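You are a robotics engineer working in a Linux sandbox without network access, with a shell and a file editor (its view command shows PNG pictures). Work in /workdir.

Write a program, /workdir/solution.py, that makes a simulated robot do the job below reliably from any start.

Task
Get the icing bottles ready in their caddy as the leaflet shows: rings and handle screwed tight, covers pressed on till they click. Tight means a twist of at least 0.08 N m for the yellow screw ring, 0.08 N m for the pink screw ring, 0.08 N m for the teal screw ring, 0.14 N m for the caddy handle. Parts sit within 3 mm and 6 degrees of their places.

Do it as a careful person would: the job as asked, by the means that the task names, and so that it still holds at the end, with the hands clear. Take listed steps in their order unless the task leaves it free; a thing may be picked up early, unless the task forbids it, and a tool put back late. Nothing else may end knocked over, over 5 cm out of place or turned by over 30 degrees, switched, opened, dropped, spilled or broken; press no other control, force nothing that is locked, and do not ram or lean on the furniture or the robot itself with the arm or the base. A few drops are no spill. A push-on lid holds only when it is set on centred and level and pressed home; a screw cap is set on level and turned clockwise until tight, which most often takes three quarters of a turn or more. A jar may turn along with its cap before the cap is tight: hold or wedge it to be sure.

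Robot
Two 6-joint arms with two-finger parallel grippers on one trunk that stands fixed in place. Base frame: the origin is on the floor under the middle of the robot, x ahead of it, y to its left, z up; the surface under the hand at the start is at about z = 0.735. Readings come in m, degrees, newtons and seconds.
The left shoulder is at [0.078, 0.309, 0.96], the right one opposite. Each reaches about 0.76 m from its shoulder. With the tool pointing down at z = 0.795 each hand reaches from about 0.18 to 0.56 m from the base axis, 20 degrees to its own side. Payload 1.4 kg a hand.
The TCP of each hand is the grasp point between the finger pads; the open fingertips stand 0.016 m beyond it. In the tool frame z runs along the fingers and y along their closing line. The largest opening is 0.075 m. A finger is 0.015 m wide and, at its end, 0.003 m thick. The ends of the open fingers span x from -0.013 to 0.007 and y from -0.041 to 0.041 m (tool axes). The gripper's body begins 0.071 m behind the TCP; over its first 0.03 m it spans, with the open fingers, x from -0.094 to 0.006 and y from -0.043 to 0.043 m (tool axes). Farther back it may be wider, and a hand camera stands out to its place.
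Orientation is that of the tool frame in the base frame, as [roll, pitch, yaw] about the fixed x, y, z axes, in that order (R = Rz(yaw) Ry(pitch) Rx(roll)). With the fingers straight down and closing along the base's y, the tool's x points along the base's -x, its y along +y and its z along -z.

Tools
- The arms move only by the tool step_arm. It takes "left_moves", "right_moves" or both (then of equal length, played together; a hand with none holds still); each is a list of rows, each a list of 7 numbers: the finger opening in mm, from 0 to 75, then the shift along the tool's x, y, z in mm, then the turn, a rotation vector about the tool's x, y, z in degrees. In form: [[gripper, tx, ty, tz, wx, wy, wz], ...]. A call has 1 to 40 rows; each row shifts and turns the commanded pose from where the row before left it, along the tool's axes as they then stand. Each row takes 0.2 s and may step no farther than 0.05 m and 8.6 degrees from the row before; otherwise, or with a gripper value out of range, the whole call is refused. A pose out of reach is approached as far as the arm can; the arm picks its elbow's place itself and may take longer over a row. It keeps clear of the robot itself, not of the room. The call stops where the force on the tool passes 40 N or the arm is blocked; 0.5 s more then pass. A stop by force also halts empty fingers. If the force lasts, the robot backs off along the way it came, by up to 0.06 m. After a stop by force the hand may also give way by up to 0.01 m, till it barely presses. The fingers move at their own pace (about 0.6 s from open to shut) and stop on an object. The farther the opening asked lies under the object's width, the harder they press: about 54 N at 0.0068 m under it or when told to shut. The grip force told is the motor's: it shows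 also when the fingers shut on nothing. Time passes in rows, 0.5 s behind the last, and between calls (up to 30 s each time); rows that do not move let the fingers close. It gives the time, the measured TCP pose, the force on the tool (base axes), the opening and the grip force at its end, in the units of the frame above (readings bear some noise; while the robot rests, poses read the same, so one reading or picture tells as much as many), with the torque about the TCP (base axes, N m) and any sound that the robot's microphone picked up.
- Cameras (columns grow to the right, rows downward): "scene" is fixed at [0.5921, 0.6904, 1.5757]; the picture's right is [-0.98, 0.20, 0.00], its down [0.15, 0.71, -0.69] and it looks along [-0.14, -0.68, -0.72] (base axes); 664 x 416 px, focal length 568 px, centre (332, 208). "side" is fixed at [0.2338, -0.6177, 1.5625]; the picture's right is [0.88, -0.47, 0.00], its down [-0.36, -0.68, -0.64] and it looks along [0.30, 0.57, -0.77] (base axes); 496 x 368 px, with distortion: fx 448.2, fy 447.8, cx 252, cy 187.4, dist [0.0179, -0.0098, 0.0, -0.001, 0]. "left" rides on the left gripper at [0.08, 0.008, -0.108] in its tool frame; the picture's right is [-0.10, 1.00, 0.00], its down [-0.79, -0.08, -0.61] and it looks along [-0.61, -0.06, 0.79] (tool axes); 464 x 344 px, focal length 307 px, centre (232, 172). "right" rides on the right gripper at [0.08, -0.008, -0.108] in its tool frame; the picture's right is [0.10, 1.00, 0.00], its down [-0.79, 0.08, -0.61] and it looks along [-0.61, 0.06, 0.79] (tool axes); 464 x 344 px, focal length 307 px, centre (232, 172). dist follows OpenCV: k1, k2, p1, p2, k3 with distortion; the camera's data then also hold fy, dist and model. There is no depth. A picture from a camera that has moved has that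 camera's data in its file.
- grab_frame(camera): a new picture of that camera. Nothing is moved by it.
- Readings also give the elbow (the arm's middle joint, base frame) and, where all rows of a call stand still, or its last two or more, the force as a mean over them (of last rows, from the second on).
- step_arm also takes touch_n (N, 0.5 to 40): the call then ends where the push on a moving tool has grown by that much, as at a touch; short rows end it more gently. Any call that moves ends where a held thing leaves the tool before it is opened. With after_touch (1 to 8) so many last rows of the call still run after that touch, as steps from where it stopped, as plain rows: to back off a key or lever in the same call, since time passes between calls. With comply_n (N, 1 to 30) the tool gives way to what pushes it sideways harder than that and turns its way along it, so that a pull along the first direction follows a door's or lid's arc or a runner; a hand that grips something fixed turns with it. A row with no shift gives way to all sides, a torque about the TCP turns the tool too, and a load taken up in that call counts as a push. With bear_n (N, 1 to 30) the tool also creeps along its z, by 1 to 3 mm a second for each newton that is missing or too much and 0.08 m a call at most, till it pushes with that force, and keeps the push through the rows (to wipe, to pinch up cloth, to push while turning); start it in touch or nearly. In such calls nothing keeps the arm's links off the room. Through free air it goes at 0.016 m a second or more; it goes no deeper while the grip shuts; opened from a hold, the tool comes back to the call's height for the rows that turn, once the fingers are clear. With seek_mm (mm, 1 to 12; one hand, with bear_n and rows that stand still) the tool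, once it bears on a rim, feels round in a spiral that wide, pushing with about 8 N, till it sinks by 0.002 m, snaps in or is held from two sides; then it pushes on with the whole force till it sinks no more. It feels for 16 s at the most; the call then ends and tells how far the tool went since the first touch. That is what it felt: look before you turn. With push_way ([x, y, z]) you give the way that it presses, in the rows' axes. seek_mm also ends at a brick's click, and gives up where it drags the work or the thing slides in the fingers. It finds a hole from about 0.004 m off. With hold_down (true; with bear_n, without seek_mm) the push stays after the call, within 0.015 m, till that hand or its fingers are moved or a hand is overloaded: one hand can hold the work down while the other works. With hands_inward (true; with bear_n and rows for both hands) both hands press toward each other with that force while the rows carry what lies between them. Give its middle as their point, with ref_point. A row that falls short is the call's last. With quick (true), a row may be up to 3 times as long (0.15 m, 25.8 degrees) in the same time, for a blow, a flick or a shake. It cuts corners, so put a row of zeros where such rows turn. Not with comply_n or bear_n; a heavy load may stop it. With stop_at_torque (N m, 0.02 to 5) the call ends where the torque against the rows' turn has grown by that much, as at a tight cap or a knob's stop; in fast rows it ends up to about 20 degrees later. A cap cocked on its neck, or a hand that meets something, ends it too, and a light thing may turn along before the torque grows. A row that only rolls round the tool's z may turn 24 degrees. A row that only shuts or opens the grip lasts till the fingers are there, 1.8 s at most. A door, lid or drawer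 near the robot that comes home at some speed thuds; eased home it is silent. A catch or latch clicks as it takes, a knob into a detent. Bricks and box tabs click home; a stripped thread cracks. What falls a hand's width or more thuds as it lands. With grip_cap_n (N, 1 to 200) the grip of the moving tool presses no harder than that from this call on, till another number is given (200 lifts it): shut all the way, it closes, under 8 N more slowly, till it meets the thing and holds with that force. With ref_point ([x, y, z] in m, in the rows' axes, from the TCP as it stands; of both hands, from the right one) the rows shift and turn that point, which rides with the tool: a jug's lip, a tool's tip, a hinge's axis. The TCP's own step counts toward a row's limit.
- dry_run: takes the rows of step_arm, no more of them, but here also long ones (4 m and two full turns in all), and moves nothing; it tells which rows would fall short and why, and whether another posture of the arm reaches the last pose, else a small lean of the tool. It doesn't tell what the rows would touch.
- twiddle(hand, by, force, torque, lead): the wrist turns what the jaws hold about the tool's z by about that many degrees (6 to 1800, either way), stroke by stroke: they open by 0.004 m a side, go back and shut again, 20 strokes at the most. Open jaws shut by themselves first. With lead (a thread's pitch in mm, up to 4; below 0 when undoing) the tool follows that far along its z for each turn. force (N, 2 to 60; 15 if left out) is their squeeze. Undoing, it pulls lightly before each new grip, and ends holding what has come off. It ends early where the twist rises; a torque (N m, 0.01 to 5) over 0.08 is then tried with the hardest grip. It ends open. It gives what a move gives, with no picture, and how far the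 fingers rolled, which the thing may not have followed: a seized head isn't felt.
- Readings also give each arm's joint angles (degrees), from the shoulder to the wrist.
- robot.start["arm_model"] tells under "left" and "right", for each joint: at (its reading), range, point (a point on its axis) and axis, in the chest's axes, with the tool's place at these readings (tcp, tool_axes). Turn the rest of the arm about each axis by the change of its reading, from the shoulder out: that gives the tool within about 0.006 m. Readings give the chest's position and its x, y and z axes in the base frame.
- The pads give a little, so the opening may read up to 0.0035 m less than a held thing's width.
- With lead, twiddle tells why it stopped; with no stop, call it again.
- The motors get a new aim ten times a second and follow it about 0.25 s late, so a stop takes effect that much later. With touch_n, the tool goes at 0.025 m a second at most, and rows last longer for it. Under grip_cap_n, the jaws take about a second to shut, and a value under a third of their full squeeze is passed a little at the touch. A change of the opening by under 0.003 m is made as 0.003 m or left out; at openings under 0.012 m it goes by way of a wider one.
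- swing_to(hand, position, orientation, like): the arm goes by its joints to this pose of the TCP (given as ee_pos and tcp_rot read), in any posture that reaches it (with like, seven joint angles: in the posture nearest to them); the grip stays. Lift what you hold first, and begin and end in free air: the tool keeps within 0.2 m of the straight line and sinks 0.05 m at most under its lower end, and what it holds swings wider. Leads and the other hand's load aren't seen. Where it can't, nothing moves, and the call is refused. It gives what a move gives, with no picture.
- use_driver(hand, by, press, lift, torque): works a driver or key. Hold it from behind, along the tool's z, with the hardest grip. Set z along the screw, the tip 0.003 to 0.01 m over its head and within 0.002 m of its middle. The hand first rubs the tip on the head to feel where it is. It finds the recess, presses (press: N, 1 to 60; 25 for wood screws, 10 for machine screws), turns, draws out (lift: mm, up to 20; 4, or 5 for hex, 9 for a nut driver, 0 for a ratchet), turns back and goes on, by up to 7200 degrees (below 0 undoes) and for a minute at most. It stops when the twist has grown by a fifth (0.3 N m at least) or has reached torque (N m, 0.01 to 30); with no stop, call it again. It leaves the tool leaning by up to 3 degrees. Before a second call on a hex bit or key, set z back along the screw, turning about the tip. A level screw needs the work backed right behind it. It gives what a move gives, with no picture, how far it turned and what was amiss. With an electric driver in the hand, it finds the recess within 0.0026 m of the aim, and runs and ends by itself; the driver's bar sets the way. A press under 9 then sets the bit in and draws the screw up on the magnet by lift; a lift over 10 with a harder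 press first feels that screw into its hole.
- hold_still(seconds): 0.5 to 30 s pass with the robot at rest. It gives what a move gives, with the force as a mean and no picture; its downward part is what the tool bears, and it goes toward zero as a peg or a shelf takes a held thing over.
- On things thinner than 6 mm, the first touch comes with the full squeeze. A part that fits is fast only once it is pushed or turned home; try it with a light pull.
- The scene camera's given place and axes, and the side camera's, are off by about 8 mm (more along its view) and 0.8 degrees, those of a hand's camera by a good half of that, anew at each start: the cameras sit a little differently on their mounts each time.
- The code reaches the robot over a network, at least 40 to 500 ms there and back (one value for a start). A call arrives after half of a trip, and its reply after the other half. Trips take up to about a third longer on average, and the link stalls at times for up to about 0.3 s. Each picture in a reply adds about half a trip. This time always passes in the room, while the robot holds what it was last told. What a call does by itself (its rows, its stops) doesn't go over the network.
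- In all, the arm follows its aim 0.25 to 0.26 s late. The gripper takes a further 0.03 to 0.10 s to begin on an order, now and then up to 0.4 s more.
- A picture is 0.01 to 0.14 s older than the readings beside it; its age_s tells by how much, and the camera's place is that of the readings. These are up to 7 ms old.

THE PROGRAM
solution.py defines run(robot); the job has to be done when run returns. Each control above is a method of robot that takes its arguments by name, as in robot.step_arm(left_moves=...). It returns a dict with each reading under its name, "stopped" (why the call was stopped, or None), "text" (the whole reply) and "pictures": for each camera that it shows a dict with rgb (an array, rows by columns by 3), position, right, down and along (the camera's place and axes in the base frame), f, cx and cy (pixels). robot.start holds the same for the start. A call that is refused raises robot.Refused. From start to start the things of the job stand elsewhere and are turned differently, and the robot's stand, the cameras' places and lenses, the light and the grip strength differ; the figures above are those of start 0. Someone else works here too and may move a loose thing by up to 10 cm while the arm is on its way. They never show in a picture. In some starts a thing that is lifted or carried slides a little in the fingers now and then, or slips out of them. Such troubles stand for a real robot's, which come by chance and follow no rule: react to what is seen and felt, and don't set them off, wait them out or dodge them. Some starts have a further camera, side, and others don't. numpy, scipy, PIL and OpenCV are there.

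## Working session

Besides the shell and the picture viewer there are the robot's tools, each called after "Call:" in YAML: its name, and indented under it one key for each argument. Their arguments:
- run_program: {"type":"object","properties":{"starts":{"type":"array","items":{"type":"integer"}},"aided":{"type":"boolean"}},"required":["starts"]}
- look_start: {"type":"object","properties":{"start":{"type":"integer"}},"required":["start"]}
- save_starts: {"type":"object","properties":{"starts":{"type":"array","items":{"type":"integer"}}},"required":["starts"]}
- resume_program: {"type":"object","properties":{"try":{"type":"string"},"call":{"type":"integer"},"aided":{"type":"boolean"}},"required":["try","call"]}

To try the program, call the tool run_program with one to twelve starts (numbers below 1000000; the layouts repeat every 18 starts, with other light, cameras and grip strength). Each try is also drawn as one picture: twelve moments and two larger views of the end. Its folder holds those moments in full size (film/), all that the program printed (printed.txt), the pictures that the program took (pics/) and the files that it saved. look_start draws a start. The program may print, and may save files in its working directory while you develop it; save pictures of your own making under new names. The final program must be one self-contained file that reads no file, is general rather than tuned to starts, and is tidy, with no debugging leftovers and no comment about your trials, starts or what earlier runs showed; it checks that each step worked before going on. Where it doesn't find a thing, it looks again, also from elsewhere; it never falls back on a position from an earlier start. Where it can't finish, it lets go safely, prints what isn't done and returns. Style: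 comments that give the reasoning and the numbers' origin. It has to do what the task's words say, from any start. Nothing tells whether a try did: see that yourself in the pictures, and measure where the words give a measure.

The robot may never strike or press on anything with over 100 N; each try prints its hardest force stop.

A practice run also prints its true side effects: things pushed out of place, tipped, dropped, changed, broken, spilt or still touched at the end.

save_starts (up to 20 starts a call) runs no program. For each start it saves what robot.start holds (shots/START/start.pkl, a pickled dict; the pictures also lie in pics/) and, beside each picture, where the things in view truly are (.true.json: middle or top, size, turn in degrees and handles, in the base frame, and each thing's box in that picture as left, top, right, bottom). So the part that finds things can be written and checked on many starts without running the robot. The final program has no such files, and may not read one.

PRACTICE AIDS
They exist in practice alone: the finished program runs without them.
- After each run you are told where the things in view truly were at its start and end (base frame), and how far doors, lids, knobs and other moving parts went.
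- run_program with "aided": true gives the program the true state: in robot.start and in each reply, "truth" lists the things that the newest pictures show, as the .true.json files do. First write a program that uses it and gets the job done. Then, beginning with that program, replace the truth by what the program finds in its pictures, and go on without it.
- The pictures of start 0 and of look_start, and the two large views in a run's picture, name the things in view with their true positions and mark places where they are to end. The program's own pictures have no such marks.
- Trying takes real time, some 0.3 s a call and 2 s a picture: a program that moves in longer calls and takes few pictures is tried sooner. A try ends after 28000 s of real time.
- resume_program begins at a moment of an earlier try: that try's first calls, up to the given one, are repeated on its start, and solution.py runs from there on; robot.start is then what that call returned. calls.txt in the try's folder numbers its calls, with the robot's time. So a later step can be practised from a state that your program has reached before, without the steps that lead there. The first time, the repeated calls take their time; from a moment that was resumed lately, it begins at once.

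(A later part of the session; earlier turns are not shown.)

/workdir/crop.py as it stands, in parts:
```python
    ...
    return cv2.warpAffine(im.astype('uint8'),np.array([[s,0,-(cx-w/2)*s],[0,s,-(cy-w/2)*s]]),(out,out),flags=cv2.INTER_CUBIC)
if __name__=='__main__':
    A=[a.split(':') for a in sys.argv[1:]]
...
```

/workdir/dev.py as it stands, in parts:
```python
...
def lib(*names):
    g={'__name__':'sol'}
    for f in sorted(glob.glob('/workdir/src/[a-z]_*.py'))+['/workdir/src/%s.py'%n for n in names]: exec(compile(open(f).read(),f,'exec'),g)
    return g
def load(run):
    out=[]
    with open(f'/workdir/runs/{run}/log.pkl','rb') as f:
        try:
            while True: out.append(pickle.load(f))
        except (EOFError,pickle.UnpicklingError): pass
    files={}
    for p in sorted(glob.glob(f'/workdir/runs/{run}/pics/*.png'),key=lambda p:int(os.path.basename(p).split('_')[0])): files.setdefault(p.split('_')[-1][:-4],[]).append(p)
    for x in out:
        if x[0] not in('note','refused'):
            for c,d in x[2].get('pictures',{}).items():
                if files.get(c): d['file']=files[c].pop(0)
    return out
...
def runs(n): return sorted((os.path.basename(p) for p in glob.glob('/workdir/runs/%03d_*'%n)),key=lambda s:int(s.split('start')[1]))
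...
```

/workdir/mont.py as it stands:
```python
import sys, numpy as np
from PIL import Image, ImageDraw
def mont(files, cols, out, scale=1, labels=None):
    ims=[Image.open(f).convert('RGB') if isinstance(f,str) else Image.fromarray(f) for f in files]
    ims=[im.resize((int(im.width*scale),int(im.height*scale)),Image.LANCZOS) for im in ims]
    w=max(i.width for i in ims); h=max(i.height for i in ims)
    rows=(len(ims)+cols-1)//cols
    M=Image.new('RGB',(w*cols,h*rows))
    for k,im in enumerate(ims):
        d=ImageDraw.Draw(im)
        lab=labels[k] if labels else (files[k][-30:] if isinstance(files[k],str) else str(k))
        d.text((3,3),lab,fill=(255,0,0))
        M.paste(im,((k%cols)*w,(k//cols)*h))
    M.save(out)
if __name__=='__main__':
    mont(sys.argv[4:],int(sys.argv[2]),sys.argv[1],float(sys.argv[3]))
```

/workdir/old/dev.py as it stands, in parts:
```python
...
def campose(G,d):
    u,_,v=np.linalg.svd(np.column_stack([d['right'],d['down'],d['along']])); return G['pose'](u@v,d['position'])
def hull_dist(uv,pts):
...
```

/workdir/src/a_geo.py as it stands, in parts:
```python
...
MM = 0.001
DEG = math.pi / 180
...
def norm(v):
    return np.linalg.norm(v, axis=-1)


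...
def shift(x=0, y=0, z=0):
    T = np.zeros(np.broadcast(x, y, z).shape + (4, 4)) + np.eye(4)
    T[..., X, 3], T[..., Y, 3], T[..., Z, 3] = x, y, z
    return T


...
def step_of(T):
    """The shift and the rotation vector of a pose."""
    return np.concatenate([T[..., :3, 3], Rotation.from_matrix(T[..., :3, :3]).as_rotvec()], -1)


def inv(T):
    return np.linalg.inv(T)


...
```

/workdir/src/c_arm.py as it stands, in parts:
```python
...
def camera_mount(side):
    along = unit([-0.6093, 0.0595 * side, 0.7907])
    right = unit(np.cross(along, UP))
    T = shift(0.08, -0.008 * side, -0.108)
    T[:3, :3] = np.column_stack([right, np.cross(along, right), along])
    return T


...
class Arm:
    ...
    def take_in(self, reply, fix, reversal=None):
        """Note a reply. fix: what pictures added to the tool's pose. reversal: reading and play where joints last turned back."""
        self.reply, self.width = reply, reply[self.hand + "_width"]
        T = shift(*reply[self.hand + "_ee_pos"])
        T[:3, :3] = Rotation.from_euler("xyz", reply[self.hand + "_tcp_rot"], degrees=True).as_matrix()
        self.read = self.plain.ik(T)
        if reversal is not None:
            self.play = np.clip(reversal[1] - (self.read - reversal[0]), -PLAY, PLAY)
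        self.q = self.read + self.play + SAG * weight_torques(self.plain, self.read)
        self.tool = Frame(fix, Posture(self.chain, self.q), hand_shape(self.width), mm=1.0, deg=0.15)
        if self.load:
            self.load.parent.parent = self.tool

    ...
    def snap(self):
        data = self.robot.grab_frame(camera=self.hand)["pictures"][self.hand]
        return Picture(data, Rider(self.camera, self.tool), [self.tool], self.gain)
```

View /workdir/tmp/a.png

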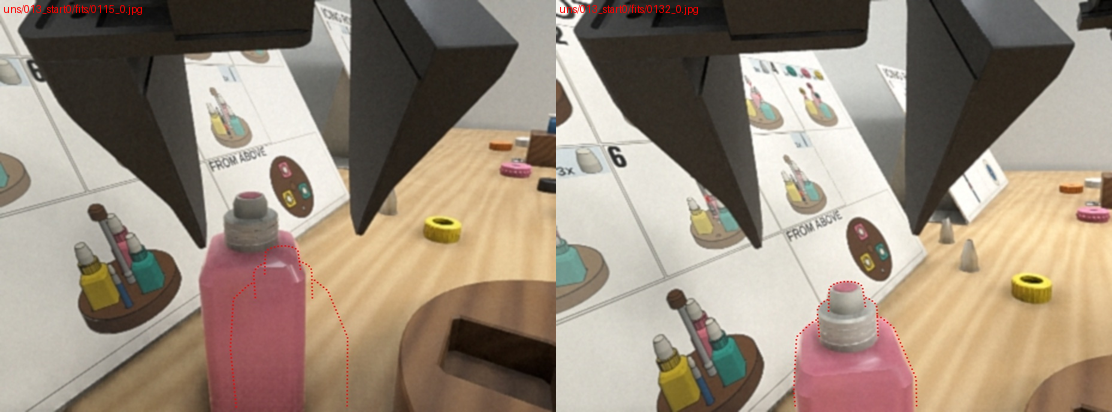

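```bash
cd /workdir; cat > r7.py <<'E'
from dev import *
G=lib(); globals().update({k:v for k,v in G.items() if not k.startswith('__') and k not in('load','runs')})
def Tof(r,h):
    T=shift(*r[h+'_ee_pos']); T[:3,:3]=Rotation.from_euler('xyz',r[h+'_tcp_rot'],degrees=True).as_matrix(); return T
if __name__=='__main__':
  for run in runs(int(sys.argv[1])):
    L=[x for x in load(run) if x[0] not in('note','refused')]; last=L[0][2]; E=[]
    for i,(n,a,r) in enumerate(L):
        if 'time_s' in r: last=r
        if n=='grab_frame':
            h=a['camera']; d=r['pictures'][h]; C=shift(*d['position']); C[:3,:3]=np.column_stack([d['right'],d['down'],d['along']])
            e=step_of(inv(Tof(last,h)@camera_mount(1 if h=='right' else -1))@C)/np.repeat([MM,DEG],3); E.append((i,h,e))
    for h in('left','right'):
        m=np.median([e for _,k,e in E if k==h],0); print(run,h,'median',m,'sd',np.median(np.abs([e-m for _,k,e in E if k==h]),0))
        for i,k,e in E:
            if k==h and (norm((e-m)[:3])>0.6 or norm((e-m)[3:])>0.25): print('    ',i,(e-m).round(1))
  print(repr(d['position']),repr(d['right'].tolist()))
E
python3 r7.py 13
```

```text
013_start0 left median [-0.536  0.684  0.116 -0.004  0.009  0.022] sd [0.219 0.186 0.355 0.021 0.025 0.021]
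     27 [ 0.4 -1.4 -0.5 -0.1 -0.   0. ]
     29 [ 0.3 -1.4 -0.5 -0.1 -0.   0. ]
     31 [ 0.2 -1.2 -0.5 -0.  -0.  -0. ]
     33 [ 0.4 -1.4 -0.4 -0.1 -0.1 -0.1]
     36 [-0.3 -1.4 -0.4 -0.   0.   0. ]
     40 [-0.2 -0.5 -0.6 -0.   0.  -0.1]
     86 [ 0.3 -1.1 -0.5 -0.  -0.1 -0. ]
     90 [0.5 0.4 0.2 0.  0.  0. ]
     94 [ 0.9 -0.3 -0.5  0.1 -0.  -0. ]
     115 [-1.5 -2.9 -0.   0.5 -0.2 -0.4]
     126 [ 0.4 -1.5 -0.6  0.   0.  -0.1]
     139 [ 0.   0.3  0.9  0.   0.1 -0. ]
     170 [-0.3  0.5 -0.2  0.   0.1  0. ]
     175 [-0.7  0.  -0.5  0.  -0.  -0. ]
     193 [-0.2 -0.3 -0.5 -0.   0.   0. ]
     200 [-0.5 -0.3 -0.4 -0.   0.1 -0. ]
     207 [ 0.8  0.3  0.2  0.   0.  -0. ]
     213 [ 0.6  0.2  0.3  0.1 -0.  -0. ]
     217 [ 0.6  0.2  0.3  0.  -0.   0. ]
     234 [ 0.1  0.1  0.7  0.  -0.   0. ]
     237 [0.  0.1 0.6 0.  0.  0. ]
     246 [ 0.2 -0.2  0.8 -0.   0.   0. ]
     250 [ 0.2 -0.3  0.8 -0.  -0.   0. ]
     269 [0.  0.2 0.9 0.  0.1 0. ]
     272 [0.  0.2 0.9 0.  0.  0. ]
     280 [0.  0.2 0.7 0.  0.  0. ]
     284 [0.  0.2 0.7 0.  0.  0. ]
     309 [ 0.1 -0.5 -0.8 -0.  -0.  -0. ]
     331 [-0.6 -0.2 -0.  -0.   0.1  0. ]
     340 [-0.7  0.1  0.1  0.   0.   0. ]
     388 [ 0.1  0.2  0.6 -0.  -0.   0. ]
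     391 [ 0.1  0.3  0.6 -0.  -0.   0. ]
     394 [-0.2  0.2  0.6 -0.   0.   0. ]
     397 [-0.   0.2  0.6 -0.   0.   0. ]
     405 [ 0.3  0.2  0.5 -0.   0.   0. ]
     418 [ 0.2 -1.  -0.7 -0.1 -0.  -0. ]
     420 [ 0.4 -1.  -0.8  0.  -0.  -0.1]
     425 [ 0.4 -0.2  0.7  0.  -0.1  0. ]
     428 [-0.  -0.   0.7  0.   0.1  0.1]
     431 [ 0.  -0.1  0.8  0.1  0.1  0. ]
     434 [ 0.  -0.   0.8  0.1  0.   0. ]
     439 [ 0.1  0.3  0.5  0.1 -0.  -0. ]
     464 [-0.3 -0.5 -0.2  0.   0.  -0. ]
     466 [ 0.3 -1.1 -0.4  0.  -0.1 -0. ]
     468 [-0.  -1.  -0.5 -0.1 -0.  -0. ]
     497 [-0.4  0.1  0.7  0.  -0.   0.1]
     506 [ 0.3  0.5 -0.1  0.   0.1 -0. ]
     510 [ 0.2 -1.4 -0.8 -0.1 -0.  -0.1]
     516 [-0.1 -0.7 -0.8 -0.1 -0.  -0. ]
     527 [ 0.2 -1.3 -0.6 -0.  -0.1 -0.1]
     529 [-0.1 -1.3 -0.5  0.  -0.  -0. ]
     531 [ 0.3 -1.1 -0.4  0.  -0.  -0.1]
     533 [-0.5 -0.1 -0.4  0.   0.   0. ]
013_start0 right median [-0.649 -0.002 -0.346 -0.014  0.03  -0.026] sd [0.417 0.26  0.517 0.024 0.025 0.02 ]
     48 [ 0.5 -1.1  0.1  0.  -0.  -0. ]
     50 [ 0.6 -1.4  0.1 -0.  -0.  -0. ]
     53 [-0.9  0.1  0.9 -0.   0.   0. ]
     55 [-0.7  0.3  0.9 -0.  -0.  -0. ]
     58 [-0.1  0.7  1.3 -0.  -0.   0. ]
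     60 [-0.2  0.8  1.2 -0.   0.   0. ]
     63 [ 0.3  1.3  1.3  0.1  0.  -0. ]
     65 [ 0.3  1.3  1.3  0.1  0.  -0. ]
     67 [ 0.4  1.5  0.9  0.   0.  -0.1]
     69 [ 0.6  1.3  0.7  0.  -0.  -0. ]
     72 [ 0.2  1.5  0.7  0.1  0.  -0. ]
     76 [ 0.   0.5  1.5 -0.   0.1  0. ]
     99 [-0.7  0.5  0.6  0.   0.1  0. ]
     101 [ 1.1  1.3  1.   0.  -0.  -0. ]
     103 [1.4 1.5 0.6 0.1 0.  0. ]
     107 [ 0.2 -0.5 -0.6 -0.   0.   0. ]
     111 [ 2.  -0.5  0.4  0.  -0.1 -0. ]
     130 [ 0.3  1.7  0.4 -0.   0.   0. ]
     146 [ 0.6  0.1 -0.4  0.  -0.  -0. ]
     149 [ 0.6  0.  -0.4 -0.   0.  -0. ]
     155 [ 0.9 -0.3 -0.6 -0.  -0.1 -0. ]
     159 [ 0.6 -0.3 -0.7 -0.1  0.   0. ]
     176 [ 0.8  0.1 -0.6  0.  -0.  -0. ]
     179 [ 0.7  0.1 -0.7  0.  -0.  -0. ]
     185 [ 0.9  0.4 -0.9 -0.  -0.  -0. ]
     189 [ 0.6  0.2 -0.9 -0.   0.1  0. ]
     208 [ 0.5  0.1 -0.8 -0.   0.  -0. ]
     214 [ 0.5  0.1 -0.9 -0.  -0.  -0. ]
     218 [ 0.5  0.1 -0.9 -0.  -0.   0. ]
     220 [-0.4  0.1  0.9 -0.   0.   0. ]
     222 [-0.2 -0.2  0.7  0.  -0.1  0. ]
     228 [-0.5  0.1  0.6  0.  -0.   0. ]
     247 [-0.6 -0.2  0.3 -0.   0.   0. ]
     255 [-0.7  0.2  0.6 -0.1 -0.   0.1]
     257 [-0.8  0.1  0.7  0.   0.   0. ]
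     262 [-0.4  0.2  0.7 -0.  -0.   0. ]
     326 [ 1.3  0.2 -0.7  0.  -0.  -0. ]
     329 [ 1.3  0.3 -0.7  0.  -0.  -0. ]
     332 [ 1.3  0.3 -0.7  0.  -0.  -0. ]
     341 [ 1.2 -0.1 -0.8 -0.  -0.  -0.1]
     344 [ 1.1 -0.2 -0.8 -0.  -0.  -0.1]
     353 [ 1.2  0.3 -0.6  0.   0.  -0. ]
     357 [ 0.9  0.  -0.5  0.   0.1 -0. ]
     375 [-0.2 -0.2 -0.5 -0.   0.  -0. ]
     378 [-0.1 -0.4 -0.5 -0.   0.1  0. ]
     384 [-0.  -0.2 -0.6  0.  -0.1  0. ]
     398 [-0.3 -0.2 -0.9 -0.   0.   0. ]
     406 [-0.5 -0.4 -0.3  0.   0.1  0. ]
     446 [-0.6  0.1 -0.3 -0.   0.   0. ]
     471 [ 0.3 -1.2  0.1 -0.  -0.  -0. ]
     475 [ 0.7 -0.9  0.2  0.1 -0.  -0. ]
     479 [ 0.2 -1.5  0.5 -0.  -0.  -0. ]
     481 [ 0.9 -1.4  0.9  0.  -0.1 -0. ]
     491 [ 0.5 -1.3  0.5  0.  -0.1 -0.1]
     498 [ 0.2  0.1 -0.6 -0.   0.   0. ]
     513 [ 0.5  1.4  0.8  0.  -0.   0. ]
     523 [ 0.7  1.4  0.5  0.1 -0.  -0.1]
     539 [ 0.6  1.4  0.9  0.1 -0.   0. ]
     541 [ 0.6  1.3  0.8  0.1  0.  -0. ]
     543 [-0.1  1.   1.1  0.   0.   0. ]
     545 [-0.6  0.   0.7  0.   0.   0.1]
     547 [-0.  -0.8  0.3 -0.  -0.  -0. ]
     549 [ 0.1 -1.1  0.3 -0.   0.   0. ]
     551 [ 0.1 -1.1  0.4  0.   0.  -0. ]
013_start3 left median [-0.25   0.798  0.022  0.021  0.039  0.025] sd [0.698 0.273 0.401 0.077 0.024 0.041]
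     5 [0.  0.5 0.8 0.  0.  0.1]
     7 [-0.   0.3  0.9 -0.1  0.  -0. ]
     12 [-0.8 -0.9 -0.4 -0.1  0.   0. ]
     14 [-0.7 -0.8 -0.4 -0.1  0.  -0. ]
     17 [-0.7 -0.5 -0.5 -0.1 -0.  -0.1]
     19 [-0.8 -0.5 -0.6 -0.1 -0.  -0.1]
     22 [-0.9 -1.1 -0.4 -0.1  0.  -0. ]
     24 [-0.9 -1.  -0.4 -0.1 -0.  -0.1]
     28 [-0.5 -0.3 -0.5 -0.1 -0.  -0. ]
     30 [-0.5 -0.3 -0.6 -0.1 -0.  -0.1]
     34 [-0.8 -0.2 -0.1 -0.1  0.   0. ]
     36 [ 1.  -0.  -0.5  0.  -0.  -0. ]
     38 [ 0.7  0.2 -0.2  0.1  0.  -0. ]
     40 [ 1.  -0.3 -0.4  0.1 -0.  -0.1]
     77 [ 0.8  0.   0.3  0.  -0.  -0. ]
     79 [ 0.6  0.3  0.1  0.   0.1 -0. ]
     83 [0.2 0.2 0.5 0.1 0.1 0. ]
     85 [-0.9 -0.8 -0.7 -0.1  0.  -0.1]
     87 [-0.6 -0.9 -0.3 -0.1 -0.  -0. ]
     92 [ 0.8 -1.3 -0.5 -0.  -0.1 -0.1]
     116 [ 1.1  0.  -0.3  0.1 -0.1 -0.1]
     118 [ 0.7  0.1 -0.2  0.1 -0.  -0. ]
     125 [ 0.6 -0.2 -0.4  0.1 -0.1 -0.1]
     133 [-0.5  0.3  0.3 -0.   0.   0.1]
     143 [-0.2  0.4  0.5  0.   0.1  0.1]
     150 [-0.6  0.  -0.  -0.1 -0.   0. ]
     158 [-0.8 -0.6 -0.4 -0.1  0.  -0. ]
     160 [-0.9 -0.5 -0.5 -0.1 -0.   0. ]
     164 [ 1.   0.2 -0.4  0.1 -0.  -0.1]
     174 [-0.6 -0.2  0.2 -0.1  0.   0. ]
     181 [ 0.7 -0.   0.3  0.1 -0.  -0. ]
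     184 [ 1.   0.2  0.1  0.1 -0.  -0.1]
     190 [ 0.7  0.2 -0.   0.1  0.   0. ]
     194 [ 0.8  0.1 -0.   0.1 -0.  -0.1]
     225 [-0.2  0.4  0.5 -0.  -0.   0. ]
     230 [-0.9 -0.3 -0.5 -0.1 -0.  -0. ]
     232 [-0.9 -0.3 -0.4 -0.1 -0.  -0. ]
     237 [-0.8 -0.5 -0.6 -0.1 -0.   0. ]
     242 [-0.6 -0.8 -0.4 -0.1 -0.  -0. ]
     245 [-0.7 -0.3 -0.8 -0.1 -0.   0. ]
     253 [-0.6 -0.4 -0.6 -0.1  0.  -0. ]
     257 [-0.8 -0.4 -0.5 -0.1 -0.  -0.1]
     274 [ 1.2 -0.1  0.   0.1 -0.1 -0. ]
     277 [ 1.1 -0.1  0.   0.1  0.  -0. ]
     287 [ 1.3 -0.2  0.   0.1 -0.1 -0.1]
     291 [ 1.  -0.1  0.   0.1  0.  -0. ]
     294 [0.2 0.8 0.6 0.1 0.1 0. ]
     309 [ 0.8 -0.1  0.3  0.1  0.   0. ]
     312 [ 0.8  0.2  0.4  0.1 -0.  -0. ]
     315 [ 0.4 -0.1  0.6  0.   0.   0.1]
     322 [0.9 0.3 0.4 0.1 0.  0. ]
     326 [0.5 0.4 0.8 0.1 0.  0. ]
     343 [ 0.7 -0.2  0.5  0.1  0.   0. ]
     346 [ 0.7 -0.3  0.5  0.  -0.   0. ]
     351 [ 0.9 -0.3  0.5  0.  -0.   0.1]
     354 [ 0.7 -0.1  0.5  0.1  0.   0.1]
     357 [ 0.8 -0.1  0.5  0.1  0.   0.1]
     360 [0.8 0.1 0.5 0.1 0.  0.1]
     365 [ 0.9  0.1  0.6  0.1 -0.   0.1]
     375 [-1.2 -0.9 -0.3 -0.1 -0.   0. ]
     388 [-0.6 -0.5 -0.4 -0.1 -0.  -0.1]
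     397 [ 1.   0.  -0.5  0.1 -0.1 -0.1]
     399 [ 0.7 -0.1 -0.4  0.1  0.  -0.1]
     403 [-0.6 -0.7 -0.5 -0.1 -0.  -0. ]
013_start3 right median [-1.055  0.513  0.71  -0.056  0.043  0.002] sd [0.488 0.513 0.425 0.044 0.036 0.032]
     43 [ 0.3  0.8 -0.4 -0.   0.  -0. ]
     45 [ 0.2  0.9 -0.3 -0.   0.1 -0.1]
     48 [-0.7 -0.4 -0.6 -0.   0.   0. ]
     50 [-0.7 -0.4 -0.5 -0.  -0.  -0.1]
     53 [0.7 0.6 1.  0.1 0.  0. ]
     55 [ 0.8  0.5  1.  -0.  -0.   0. ]
     58 [1.6 0.9 0.7 0.1 0.1 0. ]
     60 [ 1.7  1.1  0.7  0.1  0.1 -0. ]
     63 [ 2.   0.7 -0.1  0.2  0.1 -0. ]
     65 [ 2.1  0.7 -0.1  0.2  0.   0. ]
     67 [ 2.6  0.4 -0.4  0.2 -0.  -0. ]
     69 [ 2.7  0.4 -0.5  0.1 -0.  -0.1]
     71 [ 2.   0.6 -0.1  0.1  0.1 -0.1]
     73 [ 2.   0.6  0.5  0.2 -0.   0. ]
     97 [ 2.4  0.3 -0.4  0.1  0.1 -0.1]
     99 [ 2.9 -0.1 -0.7  0.2 -0.  -0.1]
     103 [1.2 0.6 0.8 0.1 0.1 0. ]
     105 [-0.1  0.2  0.7  0.   0.   0.1]
     107 [-0.6 -0.  -0.3 -0.   0.1  0. ]
     113 [ 0.7 -1.7 -1.1  0.  -0.1 -0.1]
     131 [-0.3 -0.8 -0.7 -0.1 -0.  -0.1]
     134 [-0.3 -0.6 -0.9  0.  -0.  -0.1]
     140 [-0.4 -0.4 -1.  -0.1 -0.  -0.1]
     144 [-0.6 -0.6 -0.7 -0.1 -0.  -0.1]
     182 [-0.5 -0.5  0.1 -0.   0.  -0. ]
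     185 [-0.5 -0.5  0.1 -0.   0.  -0. ]
     191 [-0.4 -0.6  0.1 -0.   0.  -0. ]
     213 [-0.3 -0.6 -0.   0.  -0.1  0. ]
     216 [-0.5 -0.6 -0.   0.  -0.   0. ]
     222 [-0.5 -0.7  0.1 -0.1 -0.   0. ]
     226 [-0.4 -0.5 -0.3 -0.  -0.   0. ]
     246 [-0.5 -0.4  0.3 -0.   0.   0.1]
     254 [ 0.3 -0.4  0.6 -0.  -0.   0. ]
     258 [ 0.3 -0.1  0.6  0.  -0.   0.1]
     262 [-0.1 -1.  -0.9 -0.1 -0.  -0. ]
     264 [-0.4 -0.8 -0.8 -0.  -0.  -0. ]
     269 [-0.3 -0.9 -0.5 -0.  -0.  -0. ]
     275 [ 2.3  0.3  0.3  0.1 -0.  -0. ]
     278 [2.1 0.7 0.2 0.1 0.  0. ]
     288 [2.2 0.3 0.2 0.1 0.  0. ]
     292 [2.2 0.8 0.4 0.1 0.  0.1]
     329 [-0.1 -0.8 -1.1 -0.1 -0.  -0.1]
     331 [-0.2 -0.7 -1.1  0.  -0.1 -0. ]
     336 [ 0.1 -0.9 -0.9 -0.  -0.1 -0. ]
     378 [0.8 0.7 0.7 0.1 0.  0.1]
     381 [ 2.4  0.4 -0.4  0.2  0.  -0. ]
     383 [ 2.8  0.6 -0.4  0.2 -0.  -0.1]
     391 [-0.   0.7  0.5  0.   0.   0. ]
     393 [ 2.5  0.5 -0.5  0.2 -0.  -0. ]
     407 [ 2.5  0.5 -0.5  0.1  0.   0. ]
     409 [ 2.5  0.8 -0.4  0.2  0.  -0. ]
     411 [ 2.4  0.4 -0.4  0.2 -0.  -0. ]
     413 [2.  1.  0.3 0.2 0.  0. ]
     415 [ 0.8  1.3 -0.2  0.   0.1 -0. ]
     417 [1.1 0.6 0.5 0.  0.  0. ]
     419 [-0.4 -0.6 -0.8 -0.1  0.  -0.1]
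     421 [-0.6 -0.5 -0.6 -0.   0.  -0.1]
013_start5 left median [0.19  0.566 0.368 0.031 0.038 0.027] sd [0.187 0.178 0.314 0.026 0.026 0.027]
     7 [-0.8 -0.3 -0.7 -0.  -0.  -0.1]
     9 [-0.8 -0.2 -0.7 -0.  -0.  -0. ]
     12 [-0.6  0.  -0.7 -0.1  0.  -0. ]
     14 [-0.5 -0.  -0.7 -0.1  0.  -0. ]
     17 [-0.7 -0.3 -0.6 -0.1 -0.1 -0.1]
     19 [-0.7 -0.3 -0.7 -0.1 -0.1 -0.1]
     22 [-1.   0.2 -0.8 -0.1 -0.  -0. ]
     24 [-1.   0.2 -0.9 -0.  -0.  -0. ]
     29 [-0.4  0.6 -0.2 -0.  -0.  -0. ]
     31 [-0.5  0.7 -0.1 -0.  -0.  -0. ]
     35 [-0.  -0.3 -0.8  0.1 -0.  -0. ]
     37 [ 0.2 -0.1 -0.8 -0.   0.  -0.1]
     39 [ 0.3 -0.4 -0.8  0.  -0.  -0.1]
     82 [ 0.4 -0.2 -0.4  0.  -0.  -0. ]
     86 [-0.3 -1.  -0.6 -0.  -0.1 -0. ]
     94 [-0.9 -0.2 -0.7 -0.1 -0.1 -0. ]
     115 [ 0.2  0.  -0.6  0.  -0.1 -0.1]
     120 [ 0.3 -0.1 -0.7  0.   0.  -0. ]
     127 [-0.7 -0.2 -0.6 -0.  -0.1 -0. ]
     130 [-1.  -0.4 -0.3 -0.1 -0.  -0.1]
     133 [-1.1 -0.2 -0.8 -0.1  0.  -0.1]
     139 [-0.9 -0.4 -0.6 -0.1 -0.1 -0. ]
     143 [-1.1 -0.  -0.6 -0.1 -0.  -0.1]
     151 [ 0.4 -0.3 -0.5 -0.   0.  -0.1]
     192 [-0.5  0.6  0.3 -0.   0.  -0. ]
     195 [-0.3  0.   0.5  0.   0.   0. ]
     211 [-0.8  0.3 -0.3 -0.1  0.  -0. ]
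     217 [-0.7  0.1 -0.6 -0.1  0.  -0.1]
     219 [ 0.2 -0.3 -0.8  0.  -0.  -0.1]
     231 [ 0.1 -0.4 -0.7  0.1  0.  -0. ]
     236 [-0.1 -0.4 -0.9  0.  -0.  -0.1]
     242 [-0.8  0.  -0.6 -0.1 -0.  -0.1]
     245 [-0.8 -0.2 -0.5 -0.  -0.  -0. ]
     257 [-1.1  0.2 -0.4 -0.1  0.   0. ]
     261 [ 0.6 -2.5  5.3 -0.2  1.2  0.5]
     429 [ 0.6  0.  -0.5  0.1 -0.  -0.1]
     506 [ 0.   0.5  0.4  0.  -0.   0. ]
     589 [ 0.1  0.   0.6 -0.  -0.   0. ]
     595 [ 0.  -0.5  0.4  0.  -0.   0. ]
     598 [ 0.3 -0.1  0.6  0.  -0.   0. ]
     603 [-0.1 -0.1  0.8  0.   0.   0. ]
     609 [ 0.1 -0.3  0.6 -0.   0.   0.1]
     612 [-0.  -0.5  0.8  0.   0.   0.1]
     617 [ 0.  -0.2  0.6  0.  -0.   0. ]
     620 [ 0.1 -0.4  0.7  0.  -0.   0. ]
     626 [ 0.1 -0.4  0.5 -0.   0.   0.1]
     637 [-0.7  0.1 -0.6 -0.1  0.  -0. ]
     641 [-0.8  0.2 -0.4 -0.1 -0.  -0. ]
     645 [-0.5 -0.2 -0.2 -0.1 -0.  -0.1]
     647 [-0.7 -0.3 -0.8 -0.1  0.  -0. ]
     653 [-0.8 -0.2 -0.9 -0.1 -0.  -0. ]
013_start5 right median [-0.485  0.225  0.996 -0.025  0.069 -0.002] sd [0.34  0.185 0.235 0.03  0.027 0.018]
     44 [ 0.4  1.  -0.7  0.  -0.  -0.1]
     46 [ 0.5  0.9 -0.7  0.  -0.  -0. ]
     49 [-0.6  0.1 -0.5  0.  -0.1 -0. ]
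     51 [-0.7 -0.1 -0.5 -0.  -0.   0. ]
     56 [ 1.1  0.5  0.3 -0.   0.1 -0. ]
     58 [ 1.1  0.4  0.2 -0.   0.  -0. ]
     61 [ 1.6  0.5 -0.3  0.1 -0.  -0.1]
     63 [ 1.4  0.4 -0.2  0.   0.   0. ]
     66 [ 1.7 -0.5 -0.9  0.  -0.  -0. ]
     68 [ 1.7 -0.5 -0.9  0.1 -0.  -0. ]
     70 [ 1.9 -0.6 -1.3  0.  -0.  -0. ]
     72 [ 1.6 -0.3 -0.6  0.  -0.  -0. ]
     74 [ 1.9  0.4 -0.6  0.1 -0.1 -0.1]
     76 [ 1.9 -0.  -0.7  0.1 -0.  -0.1]
     96 [ 0.8  0.4  0.3  0.  -0.  -0. ]
     98 [ 1.2  0.4  0.1 -0.  -0.   0. ]
     101 [ 0.7  0.3 -0.   0.1  0.1 -0. ]
     171 [-0.6 -0.3 -0.2 -0.  -0.  -0. ]
     175 [-0.6 -0.4 -0.3 -0.   0.  -0. ]
     225 [ 1.8  0.2 -0.4  0.1 -0.1 -0. ]
     243 [ 1.3 -0.   0.3  0.  -0.1  0. ]
     246 [ 0.9  0.1  0.4 -0.   0.   0. ]
     258 [ 0.7 -0.2  0.5 -0.   0.1  0.1]
     262 [ 0.7 -0.1  0.4 -0.   0.1  0.1]
     266 [ 0.9 -0.1  0.4  0.  -0.   0. ]
     268 [ 0.7  0.2  0.3  0.   0.  -0. ]
     273 [0.7 0.3 0.5 0.  0.  0. ]
     279 [ 0.3  0.5  0.2 -0.   0.   0. ]
     288 [ 0.3  0.3  0.5 -0.  -0.1 -0. ]
     343 [ 0.6 -0.   0.5 -0.1 -0.1  0. ]
     359 [ 0.5  0.3 -0.   0.  -0.1  0. ]
     363 [ 0.7 -0.   0.4  0.  -0.   0. ]
     371 [ 0.8  0.1  0.4 -0.  -0.  -0. ]
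     394 [ 0.2  0.1  0.6 -0.   0.1  0. ]
     422 [ 0.5  0.1  0.5 -0.  -0.1 -0. ]
     451 [-0.4 -0.4  0.3 -0.1 -0.  -0. ]
     454 [-0.6 -0.2  0.2  0.   0.1  0. ]
     477 [0.5 0.6 0.3 0.  0.1 0. ]
     479 [ 1.8 -0.5  1.4  0.1 -0.5 -0.1]
     481 [ 1.9 -0.4 -0.6  0.1 -0.1 -0.1]
     523 [-0.6 -0.3 -0.  -0.   0.  -0. ]
     529 [-0.6 -0.3 -0.  -0.   0.   0. ]
     543 [-0.6  0.1 -0.1  0.  -0.  -0. ]
     546 [-0.8  0.  -0.1 -0.   0.1  0. ]
     557 [ 1.6 -0.4 -0.7  0.1 -0.  -0. ]
     559 [ 1.8 -0.6 -0.9  0.1 -0.   0. ]
     590 [-0.6 -0.2 -0.2 -0.   0.1  0. ]
     668 [-0.5 -0.2 -0.4 -0.  -0.  -0. ]
013_start8 left median [ 0.081  0.728  0.153  0.065 -0.04  -0.038] sd [0.441 0.254 0.474 0.05  0.038 0.034]
     5 [ 0.4 -0.3 -0.7 -0.1 -0.1  0.1]
     7 [ 0.4 -0.4 -0.8 -0.1 -0.1  0. ]
     10 [ 0.5 -0.3 -0.5 -0.2 -0.1 -0.1]
     12 [ 0.5 -0.3 -0.6 -0.2 -0.1 -0. ]
     15 [ 0.8 -0.2 -0.5 -0.1 -0.1 -0.1]
     17 [ 0.8 -0.2 -0.5 -0.1 -0.1  0. ]
     27 [-0.9 -0.4 -0.5  0.1  0.1  0. ]
     29 [-1.  -0.4 -0.5  0.1  0.1 -0. ]
     31 [-0.8 -0.2 -0.4  0.1  0.1  0.1]
     33 [-0.6 -0.5 -0.5  0.   0.1  0. ]
     36 [-0.8 -0.2 -0.9  0.   0.1  0. ]
     40 [-0.8  0.2  0.1  0.   0.   0.1]
     80 [ 0.5 -0.  -0.4 -0.1 -0.  -0. ]
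     84 [-0.3 -1.3 -0.8 -0.2  0.   0.1]
     88 [-0.4  0.3  0.4  0.1  0.   0. ]
     90 [-0.9 -0.4 -0.7  0.   0.1  0.1]
     108 [ 0.9 -0.2 -0.4 -0.1 -0.1  0. ]
     110 [ 0.5 -0.1 -0.8 -0.1 -0.1 -0. ]
     118 [ 0.7 -0.5 -0.5 -0.2 -0.1  0. ]
     120 [ 0.6 -0.2 -0.6 -0.1 -0.   0.1]
     124 [-0.9 -0.2 -0.3  0.   0.1  0.1]
     129 [ 0.8  0.  -0.5 -0.1 -0.1 -0. ]
     137 [ 0.6 -0.1 -0.8 -0.1 -0.1  0.1]
     143 [-1.1 -0.3 -0.6  0.   0.1  0.1]
     148 [ 0.5 -0.3 -0.2 -0.1 -0.1  0. ]
     153 [ 0.8 -0.4 -0.7 -0.1 -0.1  0. ]
     159 [-1.1 -0.4 -0.2  0.   0.1  0.1]
     162 [-1.1 -0.8 -0.3 -0.   0.1  0. ]
     168 [-1.1 -0.3 -0.6  0.1  0.1  0.1]
     172 [-1.  -0.2 -0.5  0.   0.2  0.2]
     176 [-0.3  0.4  0.3  0.   0.   0.1]
     178 [-0.6  0.5  0.5  0.   0.1 -0. ]
     189 [-0.3  0.5  0.3  0.   0.  -0. ]
     207 [-0.4 -0.1  0.9  0.1 -0.   0. ]
     216 [-0.9  0.3  0.4  0.1  0.1  0.1]
     218 [-1.4  0.2 -0.3  0.1  0.1  0.1]
     220 [-0.5  0.2  0.2  0.1  0.  -0. ]
     226 [ 0.4 -0.2  0.9 -0.1  0.  -0.1]
     237 [ 0.2  0.2  0.6  0.  -0.   0. ]
     239 [-0.6  0.3  0.1  0.  -0.  -0. ]
     241 [-0.9  0.7  0.4  0.   0.1  0. ]
     245 [ 0.8 -0.1  0.5 -0.1 -0.  -0.1]
     252 [ 0.3 -0.1  1.1 -0.1  0.  -0.1]
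     259 [ 0.1  0.2  0.8  0.  -0.  -0.1]
     262 [-0.1 -0.   1.1  0.1 -0.  -0. ]
     268 [-0.1 -0.2  1.1  0.  -0.  -0. ]
     272 [-0.  0.  1.  0.  0. -0.]
     277 [ 0.8  0.2  0.  -0.2  0.  -0. ]
     279 [ 0.8  0.   0.4 -0.1  0.  -0. ]
     293 [ 0.1  0.1  0.9  0.  -0.  -0. ]
     296 [-0.2  0.4  1.   0.   0.  -0. ]
     303 [ 0.1 -0.1  0.8 -0.  -0.1 -0.1]
     307 [-0.   0.5  0.9  0.1  0.  -0. ]
     314 [ 0.7 -0.1 -0.5 -0.2  0.  -0. ]
     316 [ 0.5 -0.4 -0.6 -0.2 -0.   0. ]
     321 [ 0.3 -0.4 -0.6 -0.2  0.  -0.1]
     326 [ 0.6  0.2  0.3 -0.  -0.  -0. ]
     351 [-0.3  0.5  0.4  0.  -0.  -0. ]
     357 [ 0.2 -0.9 -0.8 -0.2  0.   0.1]
     360 [ 0.2 -0.9 -0.7 -0.1  0.  -0. ]
     368 [ 0.5 -0.8 -0.9 -0.2 -0.   0. ]
     372 [ 0.6 -0.9 -0.8 -0.2  0.   0.1]
     379 [-0.1  0.1  0.8  0.  -0.  -0. ]
     387 [-0.5  0.5  0.3  0.1 -0.  -0. ]
     389 [-0.6  0.4  0.4  0.   0.   0. ]
     391 [-1.  -0.2 -0.7  0.   0.1  0.1]
     396 [-0.2  0.4  0.8  0.  -0.  -0. ]
     398 [ 0.1  0.1  0.9 -0.   0.  -0. ]
     403 [ 0.   0.5  0.7  0.1 -0.  -0. ]
     413 [-0.2  0.6  0.6  0.   0.1 -0. ]
     416 [ 0.1  0.2  0.7 -0.  -0.  -0. ]
     419 [ 0.   0.4  0.5  0.  -0.   0. ]
     427 [-0.4 -0.   1.   0.   0.  -0. ]
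     437 [ 0.4  0.4 -0.3  0.  -0.1 -0. ]
     439 [-0.6  0.5  0.1  0.   0.   0. ]
     441 [-1.  -0.2 -0.8 -0.   0.   0. ]
     447 [-1.1 -0.6 -0.6  0.   0.1  0.1]
     449 [-1.2 -0.4 -0.2 -0.   0.1  0.1]
     451 [-0.6  0.4  0.5  0.1 -0.   0. ]
     457 [ 0.6 -0.4 -0.9 -0.2 -0.   0.1]
     459 [ 0.5 -0.1 -0.6 -0.1 -0.1  0. ]
     461 [-0.4  0.4  0.4  0.   0.  -0. ]
     463 [-0.6  0.2 -0.5  0.  -0.  -0. ]
     465 [-0.5  0.  -0.4  0.1  0.   0. ]
013_start8 right median [-1.067 -3.643  0.678  0.083  0.022  0.031] sd [0.495 0.298 0.356 0.035 0.032 0.049]
     43 [ 0.7  1.7  0.   0.1 -0.   0. ]
     45 [ 0.8  1.7 -0.1  0.1  0.   0. ]
     48 [-0.4  0.5 -0.7 -0.   0.1 -0.1]
     50 [-0.4  0.6 -0.7 -0.   0.1  0. ]
     53 [ 1.3  0.9  1.   0.  -0.1 -0.1]
     55 [ 1.3  0.7  0.9  0.1 -0.  -0.1]
     58 [ 2.1  0.8  0.6 -0.  -0.  -0.1]
     60 [ 2.4  1.   0.7 -0.  -0.1 -0.1]
     63 [ 3.   0.3 -0.3 -0.1 -0.2 -0.1]
     65 [ 3.   0.1 -0.3 -0.1 -0.1 -0.2]
     67 [ 2.9  0.1 -0.  -0.1 -0.1 -0.1]
     69 [ 2.9  0.2 -0.  -0.2 -0.1 -0.1]
     72 [ 2.5  0.5 -0.2 -0.1 -0.1 -0.1]
     74 [ 2.4  0.4  0.3 -0.1 -0.1 -0.1]
     94 [ 0.6  0.7  0.7  0.  -0.  -0. ]
     96 [ 0.3  0.7  0.9  0.   0.  -0. ]
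     98 [ 0.9  0.7  1.   0.   0.  -0.1]
     100 [ 0.7  0.4  0.9  0.  -0.  -0. ]
     102 [-0.5  0.2  0.3 -0.   0.1 -0. ]
     199 [-0.5 -0.2 -0.3 -0.   0.   0.1]
     203 [-0.5 -0.2 -0.4 -0.   0.   0.1]
     291 [-0.6 -0.2 -0.2  0.  -0.   0. ]
     294 [-0.6 -0.3 -0.2  0.  -0.   0. ]
     297 [-0.7 -0.5 -0.2 -0.   0.1  0.1]
     327 [ 0.6 -0.3  1.   0.1  0.  -0. ]
     336 [ 0.6 -0.4  0.8  0.  -0.   0. ]
     340 [ 0.4 -0.3  0.9  0.  -0.  -0. ]
     358 [ 0.2 -0.2  0.9  0.1  0.  -0. ]
     361 [ 0.3 -0.1  0.9  0.1 -0.1 -0. ]
     369 [ 0.2 -0.2  0.8  0.   0.   0. ]
     373 [-0.   0.1  0.8  0.   0.1 -0. ]
     414 [-0.2 -0.5  0.4 -0.  -0.   0.1]
     428 [-0.5 -0.4  0.  -0.  -0.   0. ]
     444 [ 2.8  0.5 -0.5 -0.1 -0.2 -0. ]
     467 [ 0.7  0.4  0.9  0.   0.  -0. ]
     471 [-0.4  0.5 -0.4  0.   0.1  0. ]
     473 [-0.5  0.4 -0.9  0.   0.1 -0. ]
     475 [ 3.   0.3 -0.2 -0.1 -0.1 -0. ]
     477 [ 3.   0.1 -0.3 -0.1 -0.1 -0.1]
     479 [ 2.5  0.4 -0.4 -0.1 -0.1 -0.1]
     481 [ 2.9  0.2 -0.2 -0.1 -0.1 -0.1]
013_start10 left median [-0.626  0.51  -0.338 -0.041 -0.029  0.005] sd [0.162 0.279 0.206 0.067 0.025 0.032]
     12 [ 0.9 -0.9 -0.1  0.1 -0.   0.1]
     14 [ 0.9 -0.9 -0.1  0.1 -0.   0.1]
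     17 [ 0.8 -0.6 -0.2  0.1 -0.1 -0.1]
     19 [ 0.7 -0.6 -0.1  0.1 -0.  -0. ]
     22 [ 1.  -1.1 -0.3  0.1 -0.1 -0. ]
     24 [ 0.8 -0.9 -0.4  0.1 -0.   0.1]
     27 [ 0.6 -0.8 -0.1  0.1 -0.   0. ]
     29 [ 0.7 -0.9 -0.1  0.1 -0.1  0. ]
     33 [ 0.7 -0.4 -0.3  0.1 -0.1 -0.1]
     80 [-0.   0.2  0.6 -0.  -0.  -0. ]
     90 [ 1.2 -0.7  0.   0.1  0.  -0. ]
     94 [0.6 0.  0.  0.  0.1 0.1]
     131 [ 0.5 -0.8  0.   0.1 -0.  -0. ]
     137 [ 1.  -0.9 -0.3  0.1 -0.   0. ]
     141 [ 0.9 -0.8 -0.2  0.1  0.   0. ]
     146 [ 0.1  0.4  0.6 -0.   0.   0. ]
     148 [-0.1  0.5  0.6 -0.   0.1  0. ]
     153 [-0.1  0.4  0.6 -0.   0.1  0. ]
     191 [-0.   0.6  0.6 -0.1  0.   0.1]
     194 [-0.   0.6  0.3 -0.1  0.   0. ]
     200 [ 0.6  0.3  0.7 -0.   0.   0. ]
     204 [-0.1  0.3  0.6 -0.1  0.   0. ]
013_start10 right median [ 0.075 -0.12  -0.635  0.028 -0.015 -0.066] sd [0.904 0.245 0.453 0.052 0.029 0.021]
     44 [-0.2 -1.   0.5 -0.  -0.1  0. ]
     46 [-0.2 -1.   0.5 -0.  -0.1  0. ]
     49 [ 0.9 -1.   0.7  0.  -0.   0.1]
     51 [ 1.  -1.1  0.7  0.  -0.   0. ]
     54 [-0.8 -0.  -0.1 -0.  -0.   0. ]
     56 [-0.8 -0.  -0.1 -0.  -0.   0. ]
     59 [-1.  -0.2  0.5 -0.1 -0.  -0. ]
     61 [-1.  -0.2  0.4 -0.1 -0.  -0. ]
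     64 [-0.8  0.8  1.2 -0.1 -0.   0.1]
     66 [-0.9  0.8  1.2 -0.1  0.  -0. ]
     68 [-1.1  0.5  0.9 -0.1  0.   0.1]
     70 [-1.4  0.8  0.6 -0.1  0.   0. ]
     72 [-1.1  0.2  0.9 -0.1 -0.1  0. ]
     76 [-1.   0.1  0.9 -0.1  0.   0. ]
     98 [-0.5 -0.5  0.3 -0.  -0.  -0. ]
     106 [ 1.   0.4  0.1  0.1 -0.  -0. ]
     108 [ 1.1 -0.5 -0.1  0.1  0.   0.1]
     110 [0.9 0.8 0.9 0.  0.1 0.1]
     115 [-1.1  0.9  1.2 -0.1  0.1  0.1]
     132 [ 1.3  0.1 -0.2  0.1  0.   0. ]
     138 [ 0.9 -0.1  0.   0.1  0.  -0. ]
     142 [ 1.1 -0.1  0.   0.1 -0.   0. ]
     160 [ 1.2 -0.  -0.1  0.1  0.  -0. ]
     163 [ 1.1 -0.2 -0.2  0.   0.1 -0. ]
     169 [ 1.2  0.  -0.2  0.1  0.   0. ]
     173 [ 1.   0.1 -0.2  0.1  0.   0. ]
     195 [ 0.2  0.5 -0.4  0.1  0.1 -0. ]
     201 [ 0.4  0.3 -0.4  0.  -0.  -0. ]
     205 [ 0.4  0.1 -0.5  0.  -0.  -0. ]
     214 [ 0.   0.  -0.7 -0.  -0.  -0. ]
013_start13 left median [ 0.176  0.506 -0.515 -0.034 -0.018  0.032] sd [0.293 0.372 0.233 0.045 0.061 0.032]
     17 [ 0.5  0.3  0.   0.  -0.1 -0. ]
     33 [ 0.5  0.3  0.2 -0.  -0.  -0.1]
     35 [-0.7 -1.2 -0.1  0.   0.1 -0. ]
     37 [-0.6 -1.  -0.4 -0.   0.1  0. ]
     39 [-0.4 -1.  -0.3 -0.   0.1 -0. ]
     78 [-0.7 -0.1 -0.3  0.   0.1  0.1]
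     82 [-1.  -0.9 -0.1  0.   0.1 -0. ]
     84 [-1.4 -0.5  0.1  0.1  0.1  0. ]
     88 [ 0.5 -0.3 -0.2 -0.1  0.  -0. ]
     90 [ 0.3  0.2  0.6 -0.1  0.1 -0. ]
     109 [-0.4 -1.1 -0.6  0.   0.1  0.1]
     111 [-0.7 -0.6 -0.2  0.   0.1 -0. ]
     116 [-0.4 -0.7 -0.2  0.1  0.   0.1]
     122 [-0.   0.6  0.1  0.1 -0.1 -0.1]
     128 [ 0.   0.5  0.8  0.  -0.1  0. ]
     134 [-0.2  0.6  0.4  0.1 -0.1 -0.1]
     138 [-0.   0.5  0.6  0.1 -0.1 -0. ]
     173 [-0.6 -0.7 -0.4 -0.   0.1  0. ]
     175 [-0.8 -0.7 -0.3  0.   0.1  0.1]
     180 [-0.8 -0.9 -0.4  0.   0.1  0. ]
     189 [-0.1  0.5  0.3  0.  -0.1 -0.1]
     195 [ 0.2  0.6  0.4  0.  -0.1 -0.1]
     199 [-0.   0.6  0.3  0.  -0.  -0.1]
     204 [-1.2 -0.5  0.   0.1  0.1  0. ]
     206 [-1.1 -0.2  0.1  0.1  0.1  0.1]
     211 [-1.1 -0.4 -0.   0.1  0.1  0.1]
     217 [ 0.   0.9  0.3  0.  -0.1 -0.1]
     220 [-0.1  0.4  0.5  0.  -0.1  0. ]
     229 [-0.1  0.7  0.5  0.1 -0.1 -0.1]
     233 [ 0.1  0.8  0.7  0.1 -0.1 -0.1]
     240 [-1.  -0.4 -0.3  0.1  0.1 -0. ]
     242 [-0.8 -0.7 -0.   0.1  0.1  0.1]
     247 [-1.1 -0.7  0.2  0.   0.1  0. ]
     252 [-1.1 -0.3 -0.2  0.1  0.1  0. ]
     255 [-1.3  0.   0.   0.1  0.1  0.1]
     263 [-1.1  0.   0.2  0.1  0.1  0.1]
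     267 [-1.  -0.1 -0.2  0.1  0.1  0. ]
     285 [ 0.4 -0.1  0.5 -0.1  0.  -0. ]
     295 [ 0.5  0.1  0.5 -0.1  0.1 -0. ]
     298 [ 0.7  0.4  0.4  0.  -0.1 -0.1]
     306 [ 0.6  0.5  0.5 -0.  -0.  -0.1]
     310 [ 0.8  0.4  0.4 -0.1 -0.  -0. ]
     362 [-0.5  0.6 -0.1 -0.  -0.   0. ]
     412 [-0.7 -0.6 -0.4 -0.   0.1  0.1]
     417 [-0.2 -0.8 -0.  -0.   0.1  0. ]
     422 [ 0.7  0.2  0.3  0.  -0.1 -0.1]
     431 [ 0.3  0.6  0.2  0.  -0.1 -0. ]
     435 [ 0.1 -0.8 -0.4 -0.1  0.   0. ]
     437 [-1.  -0.8  0.1  0.   0.1 -0. ]
     439 [-0.5 -0.6 -0.3 -0.   0.1 -0. ]
013_start13 right median [ 1.2    0.195  0.665 -0.014 -0.001 -0.084] sd [0.459 0.332 0.729 0.03  0.04  0.033]
     44 [ 0.7  0.  -0.6 -0.  -0.1  0.1]
     46 [ 0.6 -0.  -0.6 -0.  -0.1  0. ]
     49 [ 0.3  0.8 -0.   0.  -0.1  0. ]
     51 [ 0.2  0.8  0.   0.  -0.1  0.1]
     54 [ 0.3 -0.6 -1.4 -0.  -0.   0.1]
     56 [ 0.3 -0.6 -1.3 -0.  -0.   0.1]
     59 [-0.1 -1.  -1.7 -0.1 -0.1  0.1]
     61 [-0.2 -0.9 -1.7 -0.1 -0.   0. ]
     64 [-1.4 -1.9 -1.2 -0.1  0.1  0.1]
     66 [-1.4 -1.8 -1.3 -0.1  0.1  0.1]
     68 [-1.2 -1.6 -0.9 -0.   0.1  0.1]
     70 [-1.6 -1.8 -0.8  0.   0.1  0. ]
     72 [-0.5 -1.8 -0.7 -0.1  0.   0.1]
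     76 [-0.9 -1.  -1.9 -0.1  0.   0.1]
     96 [ 0.3  0.2 -0.5 -0.   0.   0. ]
     98 [ 0.4 -0.2 -0.4 -0.1 -0.  -0. ]
     101 [ 0.5 -0.1 -0.4 -0.   0.   0. ]
     105 [ 0.4  0.5  0.4  0.  -0.1  0. ]
     107 [-0.3  0.4  1.   0.1 -0.   0. ]
     123 [-0.1  0.1  1.1  0.  -0.1 -0. ]
     126 [-0.4  0.2  1.1  0.1  0.  -0. ]
     129 [-0.3  0.3  1.1  0.1 -0.  -0. ]
     135 [-0.1  0.3  1.1  0.1  0.  -0. ]
     139 [-0.1  0.2  1.2  0.1  0.   0. ]
     156 [-0.6  0.1  1.   0.1  0.  -0. ]
     159 [-0.7  0.1  1.1  0.1  0.  -0. ]
     165 [-0.5  0.   1.   0.1 -0.  -0. ]
     169 [-0.5  0.   1.2  0.1 -0.  -0. ]
     187 [ 0.5  0.5  0.4  0.  -0.1 -0. ]
     190 [ 0.4  0.5  0.3  0.  -0.1 -0. ]
     200 [ 0.5  0.4  0.2  0.   0.  -0. ]
     218 [ 0.8  0.4 -0.7 -0.  -0.  -0. ]
     221 [ 0.8  0.3 -0.6 -0.  -0.   0. ]
     230 [ 0.6 -0.1 -0.5 -0.   0.   0. ]
     234 [ 0.5 -0.2 -0.6 -0.1  0.   0. ]
     253 [ 0.6  0.3  0.2  0.  -0.  -0. ]
     256 [ 0.6  0.2  0.3  0.   0.  -0. ]
     264 [ 0.7  0.   0.2 -0.  -0.  -0. ]
     268 [ 0.6  0.1  0.2 -0.  -0.  -0. ]
     286 [-0.2  0.1  1.1  0.1 -0.  -0. ]
     289 [-0.2 -0.   1.   0.1 -0.  -0. ]
     296 [-0.2 -0.   1.   0.  -0.  -0. ]
     299 [-0.2 -0.   1.   0.  -0.  -0. ]
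     307 [-0.2 -0.1  1.   0.  -0.  -0. ]
     311 [-0.2  0.2  0.8  0.  -0.  -0. ]
     338 [ 0.5  0.1  0.3  0.  -0.1 -0.1]
     351 [ 0.6 -0.2 -1.  -0.  -0.   0. ]
     353 [-1.3 -1.7 -0.6  0.   0.1  0.1]
     355 [-1.7 -1.6 -0.1 -0.   0.1  0.1]
     357 [-1.4 -1.7 -1.  -0.1  0.1  0.1]
     363 [ 0.4  0.3  0.8  0.  -0.  -0.1]
     366 [ 0.4  0.2  0.7 -0.  -0.  -0. ]
     369 [ 0.3  0.4  0.7  0.1  0.  -0. ]
     372 [ 0.3  0.4  0.7  0.1  0.  -0. ]
     377 [ 0.2 -0.1  0.8  0.   0.1 -0. ]
     380 [ 0.3 -0.2  0.8  0.   0.1 -0. ]
     387 [ 0.3 -0.4 -1.1 -0.1  0.   0.1]
     389 [-1.6 -1.5 -0.5  0.   0.1  0.1]
     391 [-1.5 -1.7 -0.6 -0.   0.1  0.1]
     393 [-1.3 -1.9 -0.9 -0.1  0.1  0.1]
     399 [-0.1 -0.   0.9  0.   0.  -0. ]
     415 [-1.3 -1.6 -0.5 -0.1  0.1  0. ]
     424 [-1.4 -1.6 -0.5 -0.   0.1  0.1]
     441 [ 0.6 -0.3 -1.1 -0.  -0.1  0. ]
     443 [-1.4 -1.7 -1.   0.   0.1  0.1]
     445 [-1.2 -2.1 -0.6 -0.   0.1  0.1]
     447 [-0.6 -1.6 -1.2 -0.1  0.1  0.1]
     449 [ 0.5  0.5 -0.3 -0.  -0.1 -0. ]
     451 [ 0.1  0.9 -0.1  0.  -0.1  0.1]
     453 [ 0.2  0.8 -0.1 -0.  -0.1  0.1]
array([ 0.31 , -0.409,  1.077]) [-0.9888, 0.1187, 0.0901]
```

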